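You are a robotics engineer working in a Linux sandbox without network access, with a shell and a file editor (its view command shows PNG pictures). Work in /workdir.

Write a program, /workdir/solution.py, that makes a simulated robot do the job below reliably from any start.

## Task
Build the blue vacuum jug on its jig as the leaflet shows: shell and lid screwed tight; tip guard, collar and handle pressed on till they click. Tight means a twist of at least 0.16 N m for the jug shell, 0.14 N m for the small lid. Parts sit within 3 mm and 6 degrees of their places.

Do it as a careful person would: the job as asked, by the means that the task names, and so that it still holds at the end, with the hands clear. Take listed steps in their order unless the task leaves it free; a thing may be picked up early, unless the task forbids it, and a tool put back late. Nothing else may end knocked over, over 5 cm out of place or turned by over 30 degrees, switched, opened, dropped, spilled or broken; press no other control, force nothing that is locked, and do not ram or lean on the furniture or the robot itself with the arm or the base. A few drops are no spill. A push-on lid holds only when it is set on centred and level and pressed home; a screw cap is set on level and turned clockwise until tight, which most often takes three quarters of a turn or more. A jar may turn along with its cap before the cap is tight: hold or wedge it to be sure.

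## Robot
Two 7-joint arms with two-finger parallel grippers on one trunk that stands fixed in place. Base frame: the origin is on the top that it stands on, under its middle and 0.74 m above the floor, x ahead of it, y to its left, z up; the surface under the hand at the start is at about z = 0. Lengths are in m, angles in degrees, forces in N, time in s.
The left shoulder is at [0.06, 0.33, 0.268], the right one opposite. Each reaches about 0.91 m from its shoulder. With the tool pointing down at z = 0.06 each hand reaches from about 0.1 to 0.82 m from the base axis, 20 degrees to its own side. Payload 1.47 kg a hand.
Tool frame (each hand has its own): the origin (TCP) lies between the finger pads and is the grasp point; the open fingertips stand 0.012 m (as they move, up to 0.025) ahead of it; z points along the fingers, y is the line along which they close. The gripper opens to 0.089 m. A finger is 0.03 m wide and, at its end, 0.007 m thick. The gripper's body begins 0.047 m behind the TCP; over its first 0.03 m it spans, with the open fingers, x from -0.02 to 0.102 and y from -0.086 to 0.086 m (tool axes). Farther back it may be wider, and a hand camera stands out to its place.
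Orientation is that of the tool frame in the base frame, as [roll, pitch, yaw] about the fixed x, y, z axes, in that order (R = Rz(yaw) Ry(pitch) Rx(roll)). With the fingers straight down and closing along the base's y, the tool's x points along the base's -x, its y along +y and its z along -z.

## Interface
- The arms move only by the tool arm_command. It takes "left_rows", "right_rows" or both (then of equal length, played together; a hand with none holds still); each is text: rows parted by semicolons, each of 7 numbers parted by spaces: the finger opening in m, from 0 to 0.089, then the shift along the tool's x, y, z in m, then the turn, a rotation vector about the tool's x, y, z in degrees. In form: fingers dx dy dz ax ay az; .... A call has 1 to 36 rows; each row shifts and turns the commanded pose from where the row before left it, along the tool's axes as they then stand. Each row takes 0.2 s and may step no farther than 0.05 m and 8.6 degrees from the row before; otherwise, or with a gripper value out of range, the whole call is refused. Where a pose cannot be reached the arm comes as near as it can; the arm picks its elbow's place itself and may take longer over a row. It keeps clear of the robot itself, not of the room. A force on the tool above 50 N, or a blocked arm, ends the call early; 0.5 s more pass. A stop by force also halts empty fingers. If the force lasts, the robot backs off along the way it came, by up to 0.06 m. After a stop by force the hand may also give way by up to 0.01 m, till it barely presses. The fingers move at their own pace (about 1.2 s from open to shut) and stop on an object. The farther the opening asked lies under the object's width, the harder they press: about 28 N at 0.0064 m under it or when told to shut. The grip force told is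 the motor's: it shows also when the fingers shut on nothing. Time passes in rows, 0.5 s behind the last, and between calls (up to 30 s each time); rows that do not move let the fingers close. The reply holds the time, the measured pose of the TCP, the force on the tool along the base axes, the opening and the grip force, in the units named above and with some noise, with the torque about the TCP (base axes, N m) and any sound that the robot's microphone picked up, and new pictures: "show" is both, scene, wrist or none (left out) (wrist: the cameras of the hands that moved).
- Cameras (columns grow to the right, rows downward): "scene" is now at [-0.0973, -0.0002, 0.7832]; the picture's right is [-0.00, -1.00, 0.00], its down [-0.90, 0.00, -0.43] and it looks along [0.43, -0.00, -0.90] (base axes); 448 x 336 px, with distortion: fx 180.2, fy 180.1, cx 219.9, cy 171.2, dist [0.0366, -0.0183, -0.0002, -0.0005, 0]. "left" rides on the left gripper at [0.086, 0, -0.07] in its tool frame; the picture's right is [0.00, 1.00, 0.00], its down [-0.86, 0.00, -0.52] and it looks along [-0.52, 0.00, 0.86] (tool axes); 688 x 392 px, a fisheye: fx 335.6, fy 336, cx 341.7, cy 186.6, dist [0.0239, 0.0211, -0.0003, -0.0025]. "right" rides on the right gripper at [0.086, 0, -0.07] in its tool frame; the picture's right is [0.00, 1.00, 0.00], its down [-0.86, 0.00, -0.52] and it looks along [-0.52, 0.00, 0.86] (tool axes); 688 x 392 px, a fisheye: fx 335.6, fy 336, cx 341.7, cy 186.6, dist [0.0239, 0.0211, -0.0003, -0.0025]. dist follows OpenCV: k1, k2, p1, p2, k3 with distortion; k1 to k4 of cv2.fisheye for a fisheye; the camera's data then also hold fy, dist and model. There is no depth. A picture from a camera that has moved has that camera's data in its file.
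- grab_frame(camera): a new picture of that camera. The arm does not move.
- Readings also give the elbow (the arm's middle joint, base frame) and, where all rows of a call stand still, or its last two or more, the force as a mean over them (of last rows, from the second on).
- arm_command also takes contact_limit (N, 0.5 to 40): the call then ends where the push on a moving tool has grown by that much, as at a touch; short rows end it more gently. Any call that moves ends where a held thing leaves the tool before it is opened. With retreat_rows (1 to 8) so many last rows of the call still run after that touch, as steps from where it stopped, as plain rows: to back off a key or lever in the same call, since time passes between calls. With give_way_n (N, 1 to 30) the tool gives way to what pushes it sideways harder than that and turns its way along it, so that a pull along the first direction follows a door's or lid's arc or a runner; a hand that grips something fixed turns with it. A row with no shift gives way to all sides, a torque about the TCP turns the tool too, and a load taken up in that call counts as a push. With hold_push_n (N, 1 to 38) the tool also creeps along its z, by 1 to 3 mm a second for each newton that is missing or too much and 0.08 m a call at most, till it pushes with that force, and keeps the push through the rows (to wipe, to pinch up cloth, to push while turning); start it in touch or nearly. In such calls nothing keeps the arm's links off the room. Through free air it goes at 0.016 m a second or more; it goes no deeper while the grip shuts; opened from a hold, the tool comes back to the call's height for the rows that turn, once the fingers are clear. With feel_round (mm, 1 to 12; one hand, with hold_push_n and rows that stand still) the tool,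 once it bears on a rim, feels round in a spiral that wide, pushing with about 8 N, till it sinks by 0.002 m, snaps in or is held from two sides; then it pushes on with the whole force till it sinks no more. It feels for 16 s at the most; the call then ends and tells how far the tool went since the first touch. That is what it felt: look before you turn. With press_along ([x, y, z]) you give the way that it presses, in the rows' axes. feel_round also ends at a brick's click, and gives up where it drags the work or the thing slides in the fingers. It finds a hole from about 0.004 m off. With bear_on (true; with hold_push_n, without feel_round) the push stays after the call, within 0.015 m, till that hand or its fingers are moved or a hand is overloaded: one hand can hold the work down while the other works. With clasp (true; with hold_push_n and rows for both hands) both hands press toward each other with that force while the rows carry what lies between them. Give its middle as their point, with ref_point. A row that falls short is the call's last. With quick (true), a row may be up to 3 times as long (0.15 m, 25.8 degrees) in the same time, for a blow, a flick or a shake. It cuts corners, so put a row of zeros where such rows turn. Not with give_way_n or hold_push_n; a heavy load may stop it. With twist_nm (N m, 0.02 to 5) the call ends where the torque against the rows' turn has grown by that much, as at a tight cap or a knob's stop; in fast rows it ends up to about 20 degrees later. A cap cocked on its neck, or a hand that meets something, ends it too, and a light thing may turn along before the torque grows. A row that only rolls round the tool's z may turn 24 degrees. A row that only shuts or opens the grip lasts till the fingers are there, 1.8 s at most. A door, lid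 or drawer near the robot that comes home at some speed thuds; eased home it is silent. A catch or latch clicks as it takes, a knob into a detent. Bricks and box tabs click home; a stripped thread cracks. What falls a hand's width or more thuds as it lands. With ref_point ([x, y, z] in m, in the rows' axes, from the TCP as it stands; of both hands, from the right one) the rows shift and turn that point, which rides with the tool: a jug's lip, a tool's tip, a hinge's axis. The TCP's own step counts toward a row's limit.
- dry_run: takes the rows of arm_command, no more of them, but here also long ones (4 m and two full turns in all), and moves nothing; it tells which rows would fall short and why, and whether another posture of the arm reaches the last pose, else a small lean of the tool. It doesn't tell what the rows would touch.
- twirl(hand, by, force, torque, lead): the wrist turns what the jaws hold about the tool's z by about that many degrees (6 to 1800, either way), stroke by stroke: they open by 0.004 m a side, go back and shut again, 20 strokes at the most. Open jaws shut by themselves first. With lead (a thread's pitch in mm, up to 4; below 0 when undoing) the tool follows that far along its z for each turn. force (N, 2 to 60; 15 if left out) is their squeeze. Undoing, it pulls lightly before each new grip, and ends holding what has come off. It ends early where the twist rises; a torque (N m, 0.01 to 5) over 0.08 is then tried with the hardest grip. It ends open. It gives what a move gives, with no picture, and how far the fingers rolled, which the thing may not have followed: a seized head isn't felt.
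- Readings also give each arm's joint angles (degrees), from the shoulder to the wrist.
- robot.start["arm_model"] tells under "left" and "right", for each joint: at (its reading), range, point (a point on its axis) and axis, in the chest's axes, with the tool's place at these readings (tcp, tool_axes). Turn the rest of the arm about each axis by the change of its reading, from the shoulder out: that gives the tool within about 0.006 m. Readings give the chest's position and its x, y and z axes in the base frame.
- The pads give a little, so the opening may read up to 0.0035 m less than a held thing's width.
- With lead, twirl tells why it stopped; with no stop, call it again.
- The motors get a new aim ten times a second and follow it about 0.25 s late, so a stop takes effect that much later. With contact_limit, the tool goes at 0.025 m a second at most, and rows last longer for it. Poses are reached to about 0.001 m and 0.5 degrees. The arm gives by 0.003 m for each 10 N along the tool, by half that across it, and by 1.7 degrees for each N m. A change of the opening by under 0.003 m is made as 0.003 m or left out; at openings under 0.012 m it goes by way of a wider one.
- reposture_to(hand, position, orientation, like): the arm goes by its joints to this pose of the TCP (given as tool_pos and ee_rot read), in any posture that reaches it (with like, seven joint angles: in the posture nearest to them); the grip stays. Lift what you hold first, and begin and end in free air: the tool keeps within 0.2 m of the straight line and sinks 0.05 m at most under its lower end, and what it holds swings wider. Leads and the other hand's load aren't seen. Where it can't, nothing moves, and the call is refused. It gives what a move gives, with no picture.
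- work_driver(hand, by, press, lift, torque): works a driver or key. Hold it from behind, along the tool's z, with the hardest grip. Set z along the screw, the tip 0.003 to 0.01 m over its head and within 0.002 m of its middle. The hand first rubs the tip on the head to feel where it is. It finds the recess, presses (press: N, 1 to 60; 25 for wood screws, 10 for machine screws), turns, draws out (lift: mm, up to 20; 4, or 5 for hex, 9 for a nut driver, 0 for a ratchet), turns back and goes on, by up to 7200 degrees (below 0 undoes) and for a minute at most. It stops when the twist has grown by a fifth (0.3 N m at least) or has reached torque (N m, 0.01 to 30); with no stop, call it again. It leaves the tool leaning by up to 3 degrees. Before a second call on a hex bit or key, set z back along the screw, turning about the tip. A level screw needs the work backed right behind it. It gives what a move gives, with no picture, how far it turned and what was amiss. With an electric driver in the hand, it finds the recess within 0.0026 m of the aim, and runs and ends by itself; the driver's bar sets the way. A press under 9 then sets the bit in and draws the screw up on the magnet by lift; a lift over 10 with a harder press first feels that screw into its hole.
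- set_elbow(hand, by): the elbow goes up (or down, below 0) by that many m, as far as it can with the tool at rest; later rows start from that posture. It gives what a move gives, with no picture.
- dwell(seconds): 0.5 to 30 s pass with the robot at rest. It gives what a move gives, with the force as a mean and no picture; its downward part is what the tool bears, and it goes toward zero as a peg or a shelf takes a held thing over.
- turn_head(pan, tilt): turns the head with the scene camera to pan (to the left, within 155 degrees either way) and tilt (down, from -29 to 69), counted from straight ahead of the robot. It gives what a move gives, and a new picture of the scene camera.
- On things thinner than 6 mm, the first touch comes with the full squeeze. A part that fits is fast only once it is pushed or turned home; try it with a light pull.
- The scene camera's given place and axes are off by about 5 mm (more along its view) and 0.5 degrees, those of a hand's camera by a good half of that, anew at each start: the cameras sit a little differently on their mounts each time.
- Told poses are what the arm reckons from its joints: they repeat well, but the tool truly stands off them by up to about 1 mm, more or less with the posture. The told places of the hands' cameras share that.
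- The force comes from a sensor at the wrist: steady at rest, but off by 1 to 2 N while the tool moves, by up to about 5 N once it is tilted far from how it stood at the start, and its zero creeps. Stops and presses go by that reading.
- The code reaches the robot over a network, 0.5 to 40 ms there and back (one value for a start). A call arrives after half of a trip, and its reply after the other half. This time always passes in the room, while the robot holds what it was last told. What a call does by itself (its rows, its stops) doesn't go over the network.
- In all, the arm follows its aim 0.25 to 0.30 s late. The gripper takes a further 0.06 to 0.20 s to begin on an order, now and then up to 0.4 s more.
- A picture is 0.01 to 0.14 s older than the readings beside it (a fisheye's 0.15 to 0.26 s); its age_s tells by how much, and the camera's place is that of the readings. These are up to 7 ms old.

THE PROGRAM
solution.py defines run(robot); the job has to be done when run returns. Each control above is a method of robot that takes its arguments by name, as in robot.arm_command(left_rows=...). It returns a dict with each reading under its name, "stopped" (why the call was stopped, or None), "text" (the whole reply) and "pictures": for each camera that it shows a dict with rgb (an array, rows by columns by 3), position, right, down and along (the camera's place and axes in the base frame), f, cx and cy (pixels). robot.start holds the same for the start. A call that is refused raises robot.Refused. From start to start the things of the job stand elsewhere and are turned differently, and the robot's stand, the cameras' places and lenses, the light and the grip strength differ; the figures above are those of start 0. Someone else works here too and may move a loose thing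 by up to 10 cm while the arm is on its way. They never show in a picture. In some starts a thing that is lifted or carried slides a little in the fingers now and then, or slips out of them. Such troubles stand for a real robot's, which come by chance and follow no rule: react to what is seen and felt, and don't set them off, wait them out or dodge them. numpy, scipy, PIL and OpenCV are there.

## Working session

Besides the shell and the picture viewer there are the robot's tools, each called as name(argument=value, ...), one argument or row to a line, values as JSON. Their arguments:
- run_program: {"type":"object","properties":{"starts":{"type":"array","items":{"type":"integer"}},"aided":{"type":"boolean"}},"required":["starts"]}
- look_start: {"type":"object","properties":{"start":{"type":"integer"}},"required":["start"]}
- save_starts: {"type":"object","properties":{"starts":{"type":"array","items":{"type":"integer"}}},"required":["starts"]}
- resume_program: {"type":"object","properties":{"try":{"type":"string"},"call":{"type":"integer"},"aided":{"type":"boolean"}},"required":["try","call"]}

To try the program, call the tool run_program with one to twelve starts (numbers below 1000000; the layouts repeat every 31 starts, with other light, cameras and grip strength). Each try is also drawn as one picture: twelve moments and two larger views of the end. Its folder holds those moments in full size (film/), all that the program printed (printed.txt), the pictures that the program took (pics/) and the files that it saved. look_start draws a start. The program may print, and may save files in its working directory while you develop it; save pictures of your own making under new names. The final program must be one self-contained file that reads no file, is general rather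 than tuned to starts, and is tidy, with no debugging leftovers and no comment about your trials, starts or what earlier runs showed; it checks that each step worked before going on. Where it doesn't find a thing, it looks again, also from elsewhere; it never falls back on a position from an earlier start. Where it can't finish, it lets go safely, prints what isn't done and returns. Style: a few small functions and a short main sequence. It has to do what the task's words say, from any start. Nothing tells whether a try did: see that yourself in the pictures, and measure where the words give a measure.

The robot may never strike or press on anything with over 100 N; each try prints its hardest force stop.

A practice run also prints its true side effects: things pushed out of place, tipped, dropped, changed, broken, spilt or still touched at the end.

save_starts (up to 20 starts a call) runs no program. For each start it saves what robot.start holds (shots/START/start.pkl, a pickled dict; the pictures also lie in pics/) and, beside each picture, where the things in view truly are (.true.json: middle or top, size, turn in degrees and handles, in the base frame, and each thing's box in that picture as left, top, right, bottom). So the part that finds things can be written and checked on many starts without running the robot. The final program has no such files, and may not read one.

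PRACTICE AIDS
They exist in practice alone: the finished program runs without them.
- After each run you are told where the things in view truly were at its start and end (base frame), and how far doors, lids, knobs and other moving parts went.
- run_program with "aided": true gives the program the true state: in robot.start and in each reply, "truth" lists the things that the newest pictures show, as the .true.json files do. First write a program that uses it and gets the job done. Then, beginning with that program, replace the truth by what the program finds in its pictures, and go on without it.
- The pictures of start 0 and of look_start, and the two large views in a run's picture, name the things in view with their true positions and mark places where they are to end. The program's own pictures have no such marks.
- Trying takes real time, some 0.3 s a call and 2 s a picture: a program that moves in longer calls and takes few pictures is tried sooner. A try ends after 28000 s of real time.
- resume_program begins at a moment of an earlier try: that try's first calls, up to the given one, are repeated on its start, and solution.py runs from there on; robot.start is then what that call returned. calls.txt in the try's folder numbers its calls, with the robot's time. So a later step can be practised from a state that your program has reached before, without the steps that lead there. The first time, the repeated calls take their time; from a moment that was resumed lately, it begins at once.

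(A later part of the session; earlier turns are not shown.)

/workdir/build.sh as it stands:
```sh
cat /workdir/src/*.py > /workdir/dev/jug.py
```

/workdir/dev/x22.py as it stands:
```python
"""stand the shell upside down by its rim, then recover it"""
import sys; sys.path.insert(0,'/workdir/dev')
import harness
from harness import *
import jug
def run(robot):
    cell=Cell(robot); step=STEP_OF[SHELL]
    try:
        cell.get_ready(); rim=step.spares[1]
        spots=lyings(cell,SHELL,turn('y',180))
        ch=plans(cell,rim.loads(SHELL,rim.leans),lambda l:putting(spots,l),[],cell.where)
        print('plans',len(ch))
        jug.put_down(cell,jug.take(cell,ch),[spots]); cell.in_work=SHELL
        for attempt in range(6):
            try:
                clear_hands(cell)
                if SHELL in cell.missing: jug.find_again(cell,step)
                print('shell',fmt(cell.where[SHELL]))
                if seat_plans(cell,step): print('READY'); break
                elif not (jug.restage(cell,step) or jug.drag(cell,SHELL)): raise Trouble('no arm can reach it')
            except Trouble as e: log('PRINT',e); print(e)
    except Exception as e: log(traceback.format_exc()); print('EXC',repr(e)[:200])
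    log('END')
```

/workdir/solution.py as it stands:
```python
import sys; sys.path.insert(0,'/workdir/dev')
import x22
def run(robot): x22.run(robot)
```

```bash
cd /workdir; cat src/6_steps.py
```

```text
# ---------------------------------------------------------------- the leaflet's steps

TIGHT = 0.32
PAD_SPOTS = [(0, 0.008), (0, 0.005), (0.008, 0.006), (-0.008, 0.006), (0.011, 0.004), (-0.011, 0.004)]


@dataclass(eq=False)
class Hold:
    """A way to grip a part, in its own frame: the fingertips go down to `tips`, where it is `width` wide."""
    tips: float
    width: float
    squeeze: float = 0.007
    along: float = 0.0
    aside: float = 0.0
    yaws: tuple = range(0, 360, 10)
    leans: tuple = (0, 20, -20, 35, -35, -50)

    @property
    def opening(self):
        return min(OPEN, self.width + 0.013)

    def tool(self, yaw, lean, aside=0.0):
        """The tool's pose on the part. A leaning pad holds it near its lowest corner."""
        R = tool_down(yaw, lean)
        corner = 0.015 * np.sign(lean) * R[:, 0]
        beyond = (corner + 0.012 * R[:, 2]) * [1, 1, 0] * (0.6 if abs(lean) < 40 else 1)
        place = [self.along, 0, self.tips] + aside * R[:, 1] + beyond
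        return Pose(place - corner - finger_reach(self.width) * R[:, 2], R)

    def loads(self, part, leans):
        hand = hand_balls(self.width)[PADS:]
        tools = [self.tool(*way) for way in itertools.product(self.yaws, leans, {self.aside, -self.aside})]
        return [Load(part, self, tool.inverse(), (180 - tool.tilt) / 30) for tool in tools
                if gap(hand, tool, [part.shape.distance]) > 0]

    def headroom(self, tool):
        """How far the hand stays above the bench while its fingers shut."""
        tips = tool.p[2] + tool.R[2] @ [0, 0, finger_reach(self.width)]
        corner = tips - abs(tool.R[2, :2]) @ [0.015, self.opening / 2 + 0.007]
        return min(corner, gap(hand_balls(self.opening)[PADS:], tool, [lambda points: points[:, 2]]) - 0.003)

    def landing(self, part, tool):
        """The most upright pose in which the part can be let go on the bench, with the tool at that pose on it.
        The more it would still lean, the higher that may be. Just short of its side it could fall either way."""
        axis = np.cross(UP, tool.R[:, 2])
        for tilt in (*range(0, 65, 5), *range(90, 180, 5)):
            R = Rotation.from_rotvec(tilt * axis / (norm(axis) + 1e-9), degrees=True).as_matrix()
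            rest = Pose(max(0, part.shape.depth(R) - R[2] @ part.shape.middle) * UP, R)
            if (rest @ tool).tilt > 107 and self.headroom(rest @ tool) > -(3 + tilt / 5) * MM:
                return rest.shifted(max(0, -self.headroom(rest @ tool)) * UP)
        return rest

    def pinches(self, part, pose, solids):
        """Grips from all sides for a part that has tumbled to that pose, if need be with a corner of the pads."""
        hand, shut = hand_balls(self.opening), hand_balls(self.width) - [0, 0, 0, 2.5 * MM]
        for yaw, lean in itertools.product(self.yaws, range(-175, 180, 10)):
            R = tool_down(yaw, lean)
            point = [self.along, 0, min(self.tips + 0.004, part.shape.height - MM)] + self.aside * R[:, 1]
            for edge, depth in PAD_SPOTS if (pose.R @ R)[2, 2] < -0.45 and abs((pose.R @ R)[2, 1]) < 0.4 else ():
                tool = Pose(point + R @ [edge, 0, depth - finger_reach(self.width)], R)
                if (self.headroom(pose @ tool) > 0 and gap(hand, pose @ tool, solids) > 0.002
                        and gap(shut, tool, [part.shape.distance]) > 0):
                    rest = self.landing(part, tool)
                    awkward = (360 - (pose @ tool).tilt - (rest @ tool).tilt) / 30 + abs(edge) / 0.005
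                    fall = part.middle(rest)[2] - part.shape.depth(rest.R)
                    yield Load(part, self, tool.inverse(), rest.tilt / 4 + fall / 0.004 + awkward, rest)


def lower(arm, pose, depth):
    """Lower the load gently, to `depth` under that pose at most; returns how far above the pose it came to bear."""
    height = math.inf
    while 0.003 < arm.load_pose.p[2] - pose.p[2] < height - 0.001 or height == math.inf:
        height = arm.load_pose.p[2] - pose.p[2]
        arm.rise(-height - depth, step=0.003, contact_limit=4)
    arm.check_grip()
    return arm.load_pose.p[2] - pose.p[2]


def rub_in(arm, pose, depth):
    """Lower a load that has too little play to drop in by itself. Where it bears, it is led round in small circles
    under a light push, for as long as that makes it sink."""
    height, before = lower(arm, pose, depth), math.inf
    while 0.003 < height < before - MM:
        arm.follow([arm.aimed.shifted(aside) for aside in [*np.tile(circle(MM, 0, 6), (2, 1)), 0]], hold_push_n=2.5)
        arm.ease()
        height, before = lower(arm, pose, depth), height
    return height


def lower_in(arm, pose, depth, entered=0.0045):
    """Lower the load to that pose; where it bears higher than `entered` above it, lift it and try a little aside."""
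    above, heights = arm.aimed, []
    attempt, spacing = (rub_in, 2 * MM) if arm.load.part in (HANDLE, STRAINER) else (lower, MM)
    asides = sorted(square(2 * spacing, spacing), key=norm)
    for aside in asides[:5] + asides[:21]:
        if heights:
            arm.rise(above.p[2] - arm.aimed.p[2])
            arm.move(above.shifted(aside))
        heights.append(attempt(arm, pose, depth))
        if heights[-1] < max(entered, max(heights) - 0.005):
            return heights[-1]
    raise Trouble(f"it stays {min(heights) / MM:.0f} mm too high")


def set_on(arm, step, seat):
    lower_in(arm, step.first_touch(seat), step.touch - step.home + MM)


def feed_in(arm, step, seat):
    """The strainer's foot would hook under the gasket and lift the jug, so once it is through it is not drawn back."""
    arm.cell.engaged = step.part
    lower_in(arm, step.first_touch(seat), step.touch - step.home + MM, entered=step.caught - step.touch)


def stir_on(arm, step, seat):
    """A ring swings between the pads where it catches, so it is led down over the rim in small circles."""
    lower(arm, step.first_touch(seat), 0)
    centre, rounds = arm.aimed, np.tile(circle(1.5 * MM, 0, 6), (6, 1))[:35]
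    arm.follow([centre.shifted(aside - 0.2 * MM * k * UP) for k, aside in enumerate([*rounds, np.zeros(3)])])
    lower(arm, seat, MM)


def drop_onto_hexagon(arm, step, seat):
    """Turn the cap under a light push till its socket takes the jig's hexagon."""
    for _ in range(2):
        if arm.load_pose.p[2] > step.home + 2.5 * MM:
            arm.twist(seat.p, 66, rate=3, hold_push_n=5, twist_nm=0.12)
            arm.ease()
    if arm.load_pose.p[2] > step.home + 2.5 * MM:
        raise Trouble("it does not drop onto the hexagon")


def clicks(arm, sink):
    """Push harder and harder till there is a click, or till the hand has sunk that far without one."""
    try:
        arm.press(43, lambda sunk: "snap" in arm.cell.heard or sunk > sink)
    except Trouble:
        if "snap" not in arm.cell.heard:  # the jolt of a click may trip the force stop
            raise
    return "snap" in arm.cell.heard


def touch_top(arm, step, seat):
    """Let go of the part and set the fingertips on its top; returns how far that stands too high."""
    opening, along = step.pushed_by
    top = Pose(seat.apply([along, 0, step.part.shape.height + finger_reach(opening)]), tool_down(arm.pose.yaw))
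    arm.release()
    arm.rise(top.p[2] + 0.016 - arm.pose.p[2], step=0.006)
    arm.fingers(opening)
    arm.settle(top.shifted(0.014 * UP))
    arm.rise(-0.015, step=0.004, contact_limit=4)
    return max(0, arm.pose.p[2] - top.p[2])


def press_top(arm, step, seat):
    if not clicks(arm, touch_top(arm, step, seat) + 0.005):
        raise Trouble("it does not click")


def press(arm, step, seat):
    """Push the part home in the grip. Where it slides in the fingers instead, push on its top."""
    if not clicks(arm, 0.003):
        press_top(arm, step, seat)


def tamp(arm, step, seat):
    """A soft ring slides in the light grip where it drags, so it is pushed down from above."""
    touch_top(arm, step, seat)
    arm.press(10, lambda sunk: sunk > 0.012)


def screw(arm, step, seat):
    """Turn it clockwise by half turns till it is tight."""
    arm.cell.engaged = step.part
    for _ in range(7):
        slack = arm.reading("moment")[2]
        stiff = arm.twist(seat.p, np.clip(110 - arm.wound, 12, 180), hold_push_n=5, twist_nm=0.1)
        while stiff and abs(arm.reading("moment")[2] - slack) < TIGHT and arm.wound < 150:
            arm.twist(seat.p, 2, hold_push_n=5)
        if abs(arm.reading("moment")[2] - slack) >= TIGHT:
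            if arm.load_pose.p[2] > step.home + 2 * MM:
                raise Trouble("it is stiff before it is down")
            arm.ease()
            return
        arm.ease()
        regrip(arm, step, seat)
    raise Trouble("it does not get tight")


def regrip(arm, step, seat):
    """Let go, turn the hand back by half a turn above the part, and grip it again."""
    pose = Pose([*seat.p[:2], arm.load_pose.p[2]], turn("z", arm.load_pose.yaw))
    load = Load(step.part, step.hold, step.hold.tool(arm.pose.yaw + 180 - pose.yaw, 0).inverse())
    arm.release()
    arm.rise(0.024)
    arm.twist(arm.aimed.p, -180, rate=15)
    arm.settle(pose @ load.pose.inverse())
    arm.grasp(load, pose)


@dataclass(eq=False)
class Step:
    """How a part goes on. Its underside is clear of the jug above `clear`, first bears on it at `touch` and ends at
    `home`; from `caught` down it may not be lifted off again. It is lined up with `base`, held with one of the `leans`
    and brought home by the `actions`. `spares` are further holds, good only for moving it about the bench. `pushed_by`
    is the opening of the fingers that push on its top, and where along it they do."""
    part: Thing
    hold: Hold
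    clear: float
    touch: float
    home: float
    actions: tuple = (set_on,)
    base: Thing = JIG
    leans: tuple = (0,)
    beside: float = 0.0
    headings: tuple = range(0, 360, 30)
    spares: tuple = ()
    pushed_by: tuple = (0.0, 0.0)
    caught: float = 0.0

    def seats(self, jig):
        return [jig @ Pose([0, self.beside, self.home], turn("z", yaw)) for yaw in self.headings]

    def first_touch(self, seat):
        return seat.shifted((self.touch - self.home) * UP)

    @property
    def fastens(self):
        return self.actions[-1] in (press, press_top, screw)

    def sits(self, pose, seat, play):
        """Whether the pose is the seat's, with that much play to the sides."""
        off = self.part.middle(pose) - self.part.middle(seat)
        turned = self.part in (COLLAR, HANDLE) and abs(wrap(pose.yaw - seat.yaw)) > 6
        return norm(off[:2]) < play and abs(off[2]) < 0.003 and pose.tilt < 6 and not turned


COARSE = range(0, 360, 20)
BESIDE_LUGS = (-40, -20, 0, 20, 40, 140, 160, 180, 200, 220)
NECK_LEANS = (0, 20, -20, 45, -45, 70, -70, 90, -90)
STEPS = [
    Step(CAP, Hold(0.0125, 0.0796), 0.018, 0.017, 0.012, (set_on, drop_onto_hexagon), spares=[Hold(0, 0.036)]),
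    Step(GUARD, Hold(0.004, 0.0148), 0.032, 0.023, 0.0225, (set_on, press)),
    Step(CUSHION, Hold(0.003, 0.0348, squeeze=0.0018), 0.034, 0.0345, 0.022, (stir_on, tamp), pushed_by=(0.019, 0)),
    Step(LINER, Hold(0.122, 0.038, yaws=COARSE, leans=NECK_LEANS), 0.034, 0.026, 0.026, leans=NECK_LEANS,
         spares=[Hold(0.040, 0.0696, leans=(90, -90, 75, -75))]),
    Step(GASKET, Hold(0.005, 0.008, squeeze=0.005, aside=0.0175, leans=(20, -20, 35, -35)), 0.162, 0.154, 0.1535,
         leans=(20, -20), base=LINER, spares=[Hold(-0.004, 0.0034, squeeze=0.0034, aside=0.0205)]),
    Step(SHELL, Hold(0.124, 0.0508, yaws=COARSE, leans=NECK_LEANS), 0.165, 0.029, 0.024, (set_on, screw),
         spares=[Hold(0.082, 0.083, leans=(90, -90)),
                 Hold(-0.004, 0.005, squeeze=0.005, aside=0.0415, yaws=COARSE, leans=(135, -135, 150, -150))],
         caught=0.029),
    Step(RING, Hold(0, 0.0608), 0.165, 0.163, 0.144, (stir_on,)),
    Step(COLLAR, Hold(0.018, 0.058, yaws=BESIDE_LUGS), 0.165, 0.150, 0.149, (set_on, press), headings=[-90],
         pushed_by=(0.046, 0)),
    Step(HANDLE, Hold(0.1055, 0.0149, along=0.010, yaws=(0, 180), leans=(0,)), 0.081, 0.068, 0.068, (set_on, press_top),
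         beside=0.0572, headings=[-90], pushed_by=(0, 0.009),
         spares=[Hold(0.060, 0.008, squeeze=0.008, along=-0.023, yaws=(90, 270)),
                 Hold(0.060, 0.0149, along=-0.023, yaws=(0, 180))]),
    Step(STRAINER, Hold(0.037, 0.041), 0.185, 0.1465, 0.129, (feed_in,), spares=[Hold(0.010, 0.0267)], caught=0.1615),
    Step(LID, Hold(0.017, 0.059, yaws=BESIDE_LUGS), 0.185, 0.1763, 0.1723, (set_on, screw), headings=[-90],
         spares=[Hold(0.003, 0.042)], caught=0.1763),
]
STEP_OF = {step.part: step for step in STEPS}


# ---------------------------------------------------------------- planning

def taking(tool):
    return [tool.backed(0.06), tool, lifted(tool, 0.06)]


def seating(cell, step, load):
    """Ways to bring the load onto the jug: from above, to the first touch, and on through a first turn."""
    ways, turns = [], (25, 50, 75) if step.part in (CAP, SHELL, LID) else ()
    for seat in step.seats(cell.where[JIG]):
        down = step.first_touch(seat) @ load.pose.inverse()
        above = down.shifted((step.clear + 0.04 - step.touch) * UP)
        ways.append([above, down, *(down.spun(-angle, seat.p) for angle in turns)])
    return ways


def putting(spots, load):
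    return [taking(spot @ load.rest @ load.pose.inverse())[::-1] for spot in spots]


def around(cell, load, where):
    """What the hand has to keep clear of as it takes a part. The handle's top is gripped right above its stand."""
    on_stand = load.hold is STEP_OF[HANDLE].hold and where[HANDLE].tilt < 15
    return cell.solids([load.part, STAND] if on_stand else [load.part], where)


def plans(cell, loads, onward, skip, where, count=5):
    """(arm, load, posture) for the best ways to take a part such that one of the ways `onward(load)` is open."""
    grips = [(load, where[load.part] @ load.pose.inverse()) for load in loads]
    grips = [(load, taking(tool)) for load, tool in grips if tool.tilt > 115 and load.hold.headroom(tool) > -MM]
    if not grips:
        return []
    loads, ways = zip(*grips)
    part, opening, near = loads[0].part, loads[0].hold.opening, around(cell, loads[0], where)
    picks = [(cost + loads[i].cost, arm, i, q) for arm in cell.arms for cost, i, q in arm.options(ways, near, opening)]
    found, tried = [], set()
    for cost, arm, i, q in sorted(picks, key=lambda pick: pick[0]):
        if (arm, i) in tried or len(found) == count or len(tried) == 40:
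            continue
        tried.add((arm, i))
        rest = arm.options(onward(loads[i]), cell.solids([part, *skip], where), opening, loads[i])
        if rest and arm.route(q, cell.solids((), where)):
            found.append((cost + rest[0][0], arm, loads[i], q))
    return [plan[1:] for plan in sorted(found, key=lambda plan: plan[0])]


def seat_plans(cell, step, count=5, lying_at=None):
    """Plans to take the part straight to the jug, for when all steps before it are done."""
    before = {earlier.part: earlier.seats(cell.where[JIG])[0] for earlier in STEPS[:STEPS.index(step)]}
    where = {**cell.where, **before, step.part: lying_at or cell.where[step.part]}
    return plans(cell, step.hold.loads(step.part, step.leans), lambda load: seating(cell, step, load), [JIG, *before],
                 where, count)


def crowding(cell, part):
    """A function that tells how much room places on the bench leave a part, and the hand that is to come for it."""
    solids = cell.solids([part]) + [cylinder(Pose(arm.shoulder), 0.11, -0.3, 0) for arm in cell.arms]
    return lambda places: np.min([solid(places) for solid in solids], 0)


def free_places(cell, part):
    """Places on the bench, first those where the hand has the most room."""
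    jig = cell.where[JIG]
    places = bench_grid([(0.16, 0.5), (max(-0.5, jig.p[1] - 0.5), 0.55)], 0, 0.02).reshape(-1, 3)
    room = np.minimum(crowding(cell, part)(places), norm(places - jig.p) - 0.09)
    scores = np.minimum(room, 0.14) - 0.08 * norm(places - jig.p)
    scores[room < part.shape.radius + 0.02] = -1
    while scores.max() > -1:
        place = places[scores.argmax()]
        scores[norm(places - place) < 0.10] = -1
        yield place


def turned_round(part, spots):
    return [spot.spun(yaw, part.middle(spot)) for spot in spots for yaw in range(0, 360, 30)]


def standings(cell, step):
    """Poses in which to stand a part up: in its holder if it needs one, else where it can be put on from."""
    if step.part is HANDLE:
        return [cell.where[STAND] @ ON_STAND @ Pose().spun(yaw, PEG) for yaw in (0, 180)]
    if step.part is LINER:
        return turned_round(LINER, [cell.where[CUP] @ IN_CUP])
    spots = (Pose(place) for place in free_places(cell, step.part) if seat_plans(cell, step, 1, Pose(place)))
    return turned_round(step.part, itertools.islice(spots, 5))


def lyings(cell, part, R):
    """Poses in which to lay a part down, tilted by `R`."""
    above = part.shape.depth(R) * UP - R @ part.shape.middle
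    return turned_round(part, [Pose(place + above, R) for place in itertools.islice(free_places(cell, part), 5)])


def holder(part, spots):
    """The thing that a part is set into at those spots, if any."""
    return {LINER: [CUP], HANDLE: [STAND]}.get(part, []) if spots[0].tilt < 45 else []


def rightings(cell, step, pose):
    """Lists of grips by which a part at that pose may be stood up or brought nearer to that, the better ones first."""
    yield step.hold.loads(step.part, step.hold.leans)
    most = 1 if step.part is HANDLE else max(pose.tilt - 20, 30)
    for hold in () if step.part.tumbled else (step.hold, *step.spares):
        yield [load for load in hold.pinches(step.part, pose, cell.solids([step.part])) if load.rest.tilt < most]


def shiftings(cell, step, pose):
    """Lists of grips by which a part that lies at that pose may be moved, to lie much as it does."""
    for hold in (step.hold, *step.spares):
        if step.part.tumbled:
            yield hold.loads(step.part, hold.leans)
        else:
            yield [replace(load, rest=Pose(), cost=(180 - (pose @ load.pose.inverse()).tilt) / 30)
                   for load in hold.pinches(step.part, pose, cell.solids([step.part]))]


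def move_plans(cell, step, pose, grips, spots):
    """Plans to move a part from that pose to one of the spots, by the first list of `grips` that allows of any."""
    for loads in grips(cell, step, pose) if spots else ():
        found = plans(cell, loads, lambda load: putting(spots, load), holder(step.part, spots),
                      {**cell.where, step.part: pose})
        if found:
            return found
    return []


def restage_plans(cell, step):
    """Plans to stand a part up in a better place or else to lay it where that can be done, and the poses to aim for."""
    pose, stands = cell.where[step.part], standings(cell, step)
    found = move_plans(cell, step, pose, rightings, stands)
    if found or pose.tilt < 45:
        return found, stands
    spots = lyings(cell, step.part, (step.part.tumbled[0][0] if step.part.tumbled else pose).R)
    if not step.part.tumbled:
        spots = [spot for spot in spots[::2] if move_plans(cell, step, spot, rightings, stands)]
    return move_plans(cell, step, pose, shiftings, spots), spots


def draggings(cell, part):
    """Lists of ways for shut fingers to draw a part along, into the open first and then toward the jig. They bear on
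    its top, or else on the end of it that has the most room."""
    pose, middle, room = cell.where[part], part.middle(cell.where[part]), crowding(cell, part)
    level = middle + (part.shape.depth(-pose.R) - 2 * MM) * UP + square(0.08, MM)
    top = level[part.solid(pose)(level) < part.solid(pose)(level).min() + MM]
    ends = 0.15 * middle + 0.85 * pose.apply(np.vstack(part.shape.hulls))
    least = min(room(middle[None])[0] - 2 * MM, part.shape.radius)
    ring = middle + circle(part.shape.radius + 0.015, 0, 24)
    shifts = circle(max(0.025, part.shape.radius), 0, 12)
    shifts = [shift for shift in shifts if room(np.linspace(middle, middle + shift, 9)).min() > least]
    shifts.sort(key=lambda by: norm(middle + by - cell.where[JIG].p) - room(ring + by).clip(max=0.05).sum())
    spots = top[norm(top - top.mean(0)).argmin()], ends[(room(ends) + room(ends + 0.06 * UP)).argmax()]
    for spot, shift, lean in itertools.product(spots, shifts[:4], (0, -25)):
        tools = [Pose(spot, tool_down(yaw, lean)) @ Pose([0.015 * (lean < 0), 0, -finger_reach(0)]) for yaw in COARSE]
        yield [[tool.shifted(by) for by in (0.05 * UP, 2 * MM * UP, 2 * MM * UP + shift)] for tool in tools]
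```

```bash
cd /workdir; cat src/7_work.py; sed -n 298,322p src/4_arms.py
```

```text
# ---------------------------------------------------------------- handling

def close_look(cell, arm, part, reach, spins=None):
    """Bring the part's pose up to date from a picture; tells whether the picture, if it covers the place, shows it."""
    view = arm.look(cell.blinds(part))
    if math.isnan(view.agreement(part.shape, cell.where[part])):
        return True
    pose = view.locate(part, cell.where[part], reach, spins)
    if part is LINER and pose.tilt < 45:
        pose = view.fit(part.shape, pose, np.array([MM, MM, 2 * MM, 1, 1, 0]))
    else:
        pose = Pose([*pose.p[:2], cell.where[part].p[2]], pose.R)
    seen = view.agreement(part.shape, pose) > 0.8 * part.least(pose)
    if seen:
        cell.enter(part, pose)
    return seen


def approach(cell, choices):
    """Go to a part by the first of the plans that works; returns the arm and the grip."""
    for arm, load, q in choices:
        if arm.allowed(q[None])[0]:
            arm.fingers(load.hold.opening)
            if arm.travel(q, cell.solids()) and arm.can_follow(taking(cell.where[load.part] @ load.pose.inverse())):
                return arm, load
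            cell.park(arm)
    raise Trouble("there is no way to it")


def close_in(cell, arm, load):
    """Look at the part from near by, bring the fingers round it, look once more and grip it."""
    part, grip = load.part, load.pose.inverse()
    planned = cell.where[part] @ grip
    seen = close_look(cell, arm, part, 0.010, NEARLY if part is HANDLE else None)
    tool = cell.where[part] @ grip
    if not seen or norm(tool.p - planned.p) > 0.012 or (planned.inverse() @ tool).angle > 12:
        raise Trouble("it is not where it was")
    if arm.room_at(taking(tool), around(cell, load, cell.where)).min() < -0.003:
        cell.in_work = None
        raise Trouble("this grip would bring the arm too near to something")
    arm.move(tool.backed(0.055))
    if arm.move(tool.backed(0.003), step=0.01, contact_limit=8):
        raise Trouble("the fingers met something beside it")
    arm.settle(tool)
    close_look(cell, arm, part, 0.003, [0])
    arm.settle(cell.where[part] @ grip)
    arm.grasp(load, cell.where[part])


def take(cell, choices):
    """Go to a part, grip it and lift it; returns the arm. A posture in which that fails is not tried again."""
    arm, load = approach(cell, choices)
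    part, posture, cell.in_work = load.part, arm.joints, load.part
    try:
        close_in(cell, arm, load)
    except Trouble:
        arm.shun(posture)
        raise
    del cell.where[part]
    arm.load.sighting = Sighting(arm.look(cell.blinds(part)), part.shape, arm.load_pose)
    if part is not cell.engaged:
        lift(cell, arm)
    return arm


def lift(cell, arm):
    """Lift the load off what it is on: a hand's breadth off the bench, or clear of the jug."""
    step, place = STEP_OF[arm.load.part], arm.load_pose.p
    on_jug = norm((place - step.seats(cell.where[JIG])[0].p)[:2]) < 0.04
    arm.move(lifted(arm.aimed, 0.016), step=0.004)
    arm.move(lifted(arm.aimed, max(0.044, (step.clear + 0.02 - place[2]) * on_jug)), step=0.011)
    arm.check_grip()


def swings(arm):
    """The frame between the pads, and the poses that the load would have after a swing there."""
    pads = arm.pose.backed(0.006 - finger_reach(arm.width))
    return pads, [pads @ Pose(R=turn("y", angle)) @ pads.inverse() @ arm.load_pose for angle in range(-24, 25)]


def refit_load(arm, view):
    """See how far the part has slid, swung or rolled between the pads since it was taken; tells whether it is seen."""
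    part, edges, tool = arm.load.part, arm.load.sighting, arm.pose
    pads, swung = swings(arm)
    swung = [pose for pose in swung if view.outline(edges, pose)[2] > 0.6] or [arm.load_pose]
    drops = np.array([drop * MM / 2 * down for drop in range(-4, 25) for down in (tool.R[:, 2], -UP)])
    play = np.array([0.3 * MM, 0.3 * MM, MM, 0.1, 0.1, 0.1])
    poses = [arm.load_pose, view.fit(edges, arm.load_pose, play, pads),
             view.fit(edges, slide(edges, swung, drops, [view]), play + [0, 0, 0, 0, 1, 0], pads)]
    shares = np.nan_to_num([view.agreement(edges, pose, 0.1) for pose in poses])
    pose = poses[np.argmax(shares > max(shares) - (0.04 if part.tumbled else 0.12))]
    if part in (COLLAR, LID):
        pose = edges.turned(view, pose)
    if max(shares) > 0.35:
        arm.load.pose = tool.inverse() @ pose
    return max(shares) > 0.35


def watch_handle(cell, arm):
    """Held by its side, the handle shows too little of itself to the hand's own camera. So the other hand's finds out
    how it hangs above its stand."""
    stand, views = cell.where[STAND], cell.look_around(arm.load_pose.apply(0.03 * UP), 0.21)
    cell.park(cell.other(arm))
    if len(views) < 2:
        return
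    for view in views:
        view.blinds.append(hand_shape(arm.width).at(arm.pose))
    shifts = MM * np.array(list(itertools.product(range(-10, 11), range(-3, 4), range(-10, 11)))) @ arm.pose.R.T
    pose = fit_all(HANDLE.shape, slide(HANDLE.shape, swings(arm)[1][::2], shifts, views), views)
    seen = fit_all(STAND.shape, slide(STAND.shape, [stand], square(0.008, 0.7 * MM), views), views)
    if min(agreed(HANDLE, pose, views), agreed(STAND, seen, views)) > 0.4:
        top = STAND.shape.height * UP
        arm.load.pose = arm.pose.inverse() @ pose.shifted(stand.apply(top) - seen.apply(top))


def aim(arm, pose):
    """The tool's pose that brings the part in the hand to that pose."""
    return pose @ arm.load.pose.inverse()


def let_go(arm):
    if arm.load:
        arm.release()
    arm.withdraw()


def carry(arm, choices):
    """Bring the load above a spot of the first of the choices that has one in reach; returns that spot."""
    for spots in filter(None, choices):
        way = arm.go(putting(spots, arm.load), holder(arm.load.part, spots))
        if way:
            return way[1] @ arm.load.pose
    raise Trouble("there is no way to a free place")


def put_down(cell, arm, choices):
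    """Set the load down on the bench. If it is not seen to stand as it should, its place stays in doubt."""
    part, toppled = arm.load.part, arm.load.rest.p[2] > 0
    for _ in range(2):
        spot = carry(arm, choices)
        pegged = part is HANDLE and spot.tilt < 45
        if pegged:
            watch_handle(cell, arm)
        seen = pegged or refit_load(arm, arm.look())
        true = seen and (spot.inverse() @ arm.load_pose).angle < 8
        if true or not seen:
            break
    arm.settle(aim(arm, Pose(spot.p + 0.04 * UP, (spot if true else arm.load_pose).R)), arm.load.pose.p)
    arm.rise(-0.025, step=0.01, contact_limit=6)
    height = (lower_in if pegged and true else lower)(arm, spot, 0.003 if true else 0.02)
    let_go(arm)
    cell.where[part] = spot
    if true and height < 0.005 and not toppled:
        cell.in_work = None


def restage(cell, step):
    """Move a part to a better place on the bench; tells whether there was a way to."""
    choices, spots = restage_plans(cell, step)
    if choices:
        print(f"moving the {step.part.name} to a free place")
        put_down(cell, take(cell, choices), [spots])
    return bool(choices)


def drag(cell, part):
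    """Set the shut fingertips on a part that no grip gets at, and draw it a little way into the open."""
    for arm in sorted(cell.arms, key=lambda arm: norm(arm.shoulder - cell.where[part].p)):
        arm.fingers(0)
        way = next(filter(None, (arm.go(ways, [part]) for ways in draggings(cell, part))), None)
        if way:
            print(f"drawing the {part.name} into the open")
            cell.in_work = part
            if arm.rise(-0.06, step=0.005, contact_limit=3):
                arm.move(arm.aimed.shifted(way[2].p - way[1].p), step=0.003, hold_push_n=3)
            arm.withdraw()
            return True
    return False


def line_up(cell, arm, step, seat):
    """The seat, corrected by where a picture shows the step's base."""
    view = arm.look()
    if not refit_load(arm, view) or (Pose(R=seat.R.T) @ arm.load_pose).angle > 13:
        raise Trouble("it does not sit in the fingers as it did")
    view.blinds += [step.part.solid(arm.load_pose), *cell.blinds(step.base)]
    known = cell.where[step.base]
    seen = view.fit(step.base.shape, view.locate(step.base, known, 0.003, [0]), np.array([MM, MM, 0, 0, 0, 0]))
    share = view.agreement(step.base.shape, seen, 0.15)
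    if share < 0.25 and step.base in cell.built:
        cell.built.remove(step.base)
        raise Trouble(f"the {step.base.name} is not seen in its place")
    seen = seen if share > 0.8 * step.base.plain else known
    R = cell.where[COLLAR].R if step.part is HANDLE else seat.R
    return Pose([*(seen.apply(step.base.shape.height * UP) - step.beside * R[:, 0])[:2], seat.p[2]], R)


def bring_over(cell, arm, step):
    """Bring the load close above its seat, lined up with it; returns the seat."""
    way = arm.go(seating(cell, step, arm.load), [JIG, *cell.built])
    if not way:
        raise Trouble("there is no way to the jig")
    seat = (way[1] @ arm.load.pose).shifted((step.home - step.touch) * UP)
    arm.check_grip()
    for height in [step.clear + 0.015] + [step.touch + 0.012] * (step.part is SHELL):
        if arm.move(aim(arm, seat.shifted((height - step.home) * UP)), step=0.01, contact_limit=6):
            raise Trouble("it meets something on its way down")
        seat = line_up(cell, arm, step, seat)
        arm.settle(aim(arm, seat.shifted((height - step.home - 0.008) * UP)), arm.load.pose.p)
    return seat


def inspect(cell, arm, step, seat):
    """Whether a picture shows the part where it should sit."""
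    part, view = step.part, arm.look(cell.blinds(step.part))
    spins = part.headings if part is LID else NEARLY if len(part.headings) > 1 else [0]
    pose = fit_all(part.shape, view.locate(part, seat, 0.003, spins), [view])
    seen = agreed(part, pose, [view]) > 0.8 * part.plain
    if seen and part is LINER:  # it may lean a little on the cushion, which the gasket has to allow for
        cell.where[part] = Pose([*pose.p[:2], seat.p[2]], pose.R)
    if seen and part is COLLAR:  # the handle has to follow its socket
        cell.where[part] = Pose(seat.p, turn("z", pose.yaw))
    return seen and step.sits(pose, seat, 0.004)


def put_on(cell, arm, step):
    """Bring the load home. A click or a tight thread shows that it is there; else a picture has to."""
    part = step.part
    seat = Pose([*arm.load_pose.p[:2], step.home]) if part is cell.engaged else bring_over(cell, arm, step)
    cell.heard = ""
    for action in step.actions:
        action(arm, step, seat)
    if step.fastens:
        cell.built.append(part)
    cell.where[part] = seat
    let_go(arm)
    if inspect(cell, arm, step, seat):
        cell.built += [part] * (not step.fastens)
    elif step.fastens:
        print(f"the {part.name} is fast, though the picture does not show it quite in its place")
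    else:
        raise Trouble("it is not seen in its place")


def empty_hand(cell, arm):
    """Set down what the hand has taken up, unless that is fast on the jug, and draw the hand back from things."""
    if arm.holds() and arm.load.sighting and arm.load.part not in (cell.engaged, *cell.built):
        part, step = arm.load.part, STEP_OF[arm.load.part]
        if arm.load_pose.p[2] < step.clear + 0.02:
            lift(cell, arm)
        rests = [*(rest for rest, _ in part.tumbled), arm.load_pose]
        put_down(cell, arm, [standings(cell, step), *(lyings(cell, part, rest.R) for rest in rests)])
    if arm.load or arm.room(arm.joints[None], cell.solids())[0] < 0.02:
        let_go(arm)


def clear_hands(cell):
    """Bring both hands to their rests, empty. A part that was still in work is no longer known to be anywhere."""
    for arm in cell.arms:
        empty_hand(cell, arm)
    if cell.in_work not in (None, *cell.built):
        cell.lose(cell.in_work)
    cell.in_work = None
    for arm in sorted(cell.arms, key=lambda arm: arm.pose.p[2]):
        cell.park(arm)


def find_again(cell, step):
    """Hunt for a part, first on the jug if it was lost there. It may have fallen into its place or be caught in it."""
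    part, seat = step.part, step.seats(cell.where[JIG])[0]
    half = np.array([0.04, 0.04, (step.clear + 0.02 - step.home) / 2])
    middle = seat.p + (half[2] + part.shape.middle[2] - part.shape.depth(seat.R)) * UP
    near = cell.last[part].p[2] > 0.01 and norm((cell.last[part].p - seat.p)[:2]) < 0.08
    cell.recover(part, [(middle, half, [seat])] * bool(near))
    pose = cell.where[part]
    if not step.fastens and step.sits(pose, seat, 0.006):
        cell.built.append(part)
    elif step.caught and step.sits(pose, Pose([*seat.p[:2], np.clip(pose.p[2], step.home, step.caught)]), 0.003):
        cell.engaged = part
    elif cell.engaged is part:
        cell.engaged = None


def make_room(cell, step):
    """Move a later part that would be out of reach at its turn; tells whether there was one."""
    return any(not seat_plans(cell, later, 1) and restage(cell, later) for later in STEPS[STEPS.index(step) + 1:])


def work_on(cell, step):
    """Put the part on, or else move it to where that can be done from."""
    choices = seat_plans(cell, step)
    if choices:
        put_on(cell, take(cell, choices), step)
    elif step.part is cell.engaged or not (restage(cell, step) or drag(cell, step.part)):
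        raise Trouble("no arm can reach it")


def install(cell, step):
    """Work on a step till it is done. After a trouble the hands are cleared and what is in doubt is looked for."""
    troubles = []
    for attempt in range(20):
        try:
            clear_hands(cell)
            for each in [each for each in STEPS if each.part in cell.missing]:
                find_again(cell, each)
            if step.part in cell.built:
                return
            due = next(each for each in STEPS if each.part not in cell.built)
            if attempt > 8 or not make_room(cell, due):
                work_on(cell, due)
        except Trouble as trouble:
            troubles.append(f"{(cell.in_work or step.part).name}: {trouble}")
            print(troubles[-1])
            if troubles.count(troubles[-1]) == 5:
                break
    raise Trouble(f"the {step.part.name} does not go on")


def stand_down(cell):
    """Leave both hands empty and clear of the work. What can go nowhere else is set down where it is."""
    for _ in range(3):
        try:
            return clear_hands(cell)
        except Trouble as trouble:
            print(f"the hands are not clear: {trouble}")
        for arm in cell.arms:
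            if arm.load:
                with contextlib.suppress(Trouble):
                    arm.rise(-arm.load_pose.p[2], contact_limit=4)
                    let_go(arm)


def run(robot):
    cell = Cell(robot)
    try:
        cell.get_ready()
        for step in STEPS:
            install(cell, step)
    except Trouble as trouble:
        print(f"giving up: {trouble}")
    stand_down(cell)
    left = [step.part.name for step in STEPS if step.part not in cell.built]
    print("not done: " + ", ".join(left) if left else "the jug is built")
        q, good = self.chain.solve(poses, [self.joints] * len(poses))
        return np.where(good, self.room(q, solids), -1)

    def shun(self, posture):
        self.shunned = np.vstack([self.shunned, posture])

    def allowed(self, q):
        """Which postures are neither folded far back nor like one that has not worked."""
        return (q[:, 1] > -60) & (abs(q[:, None, :6] - self.shunned[:, :6]).max(2).min(1) > 5)

    def options(self, ways, solids, opening=None, load=None):
        """Rank the postures in which the arm can go each way (a list of tool poses) without a touch.

        Returns (cost, index of the way, posture at its first pose), the cheapest first."""
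        index = np.repeat(np.arange(len(ways)), len(POSTURES))
        wrists = np.array([way[0].p - 0.25 * way[0].R[:, 2] for way in ways])[index] - self.shoulder
        q = np.tile(POSTURES, (len(ways), 1))
        q[:, 0] -= self.outward * np.degrees(np.arctan2(wrists[:, 1], wrists[:, 0]))
        cost, first = abs(q[:, 2]) / 60, None
        for k in range(len(ways[0])):
            before = q
            q, good = self.chain.solve([ways[i][k] for i in index], q, steps=12 if k else 35)
            room = self.room(q, solids, opening, load)
            good &= (room > 0.002) & self.allowed(q) & ((k == 0) | (abs(q - before).max(1) < 70))
            cost = cost + np.maximum(0, 1 - room / 0.025) ** 2 * 8 + np.maximum(0, 1 - self.chain.slack(q) / 25) * 2
```

```bash
cd /workdir; sh build.sh; cat dev/wrapper.py; cp dev/wrapper.py solution.py
```

```text
import sys; sys.path.insert(0,'/workdir/dev')
import harness
def run(robot): harness.go(robot)
```

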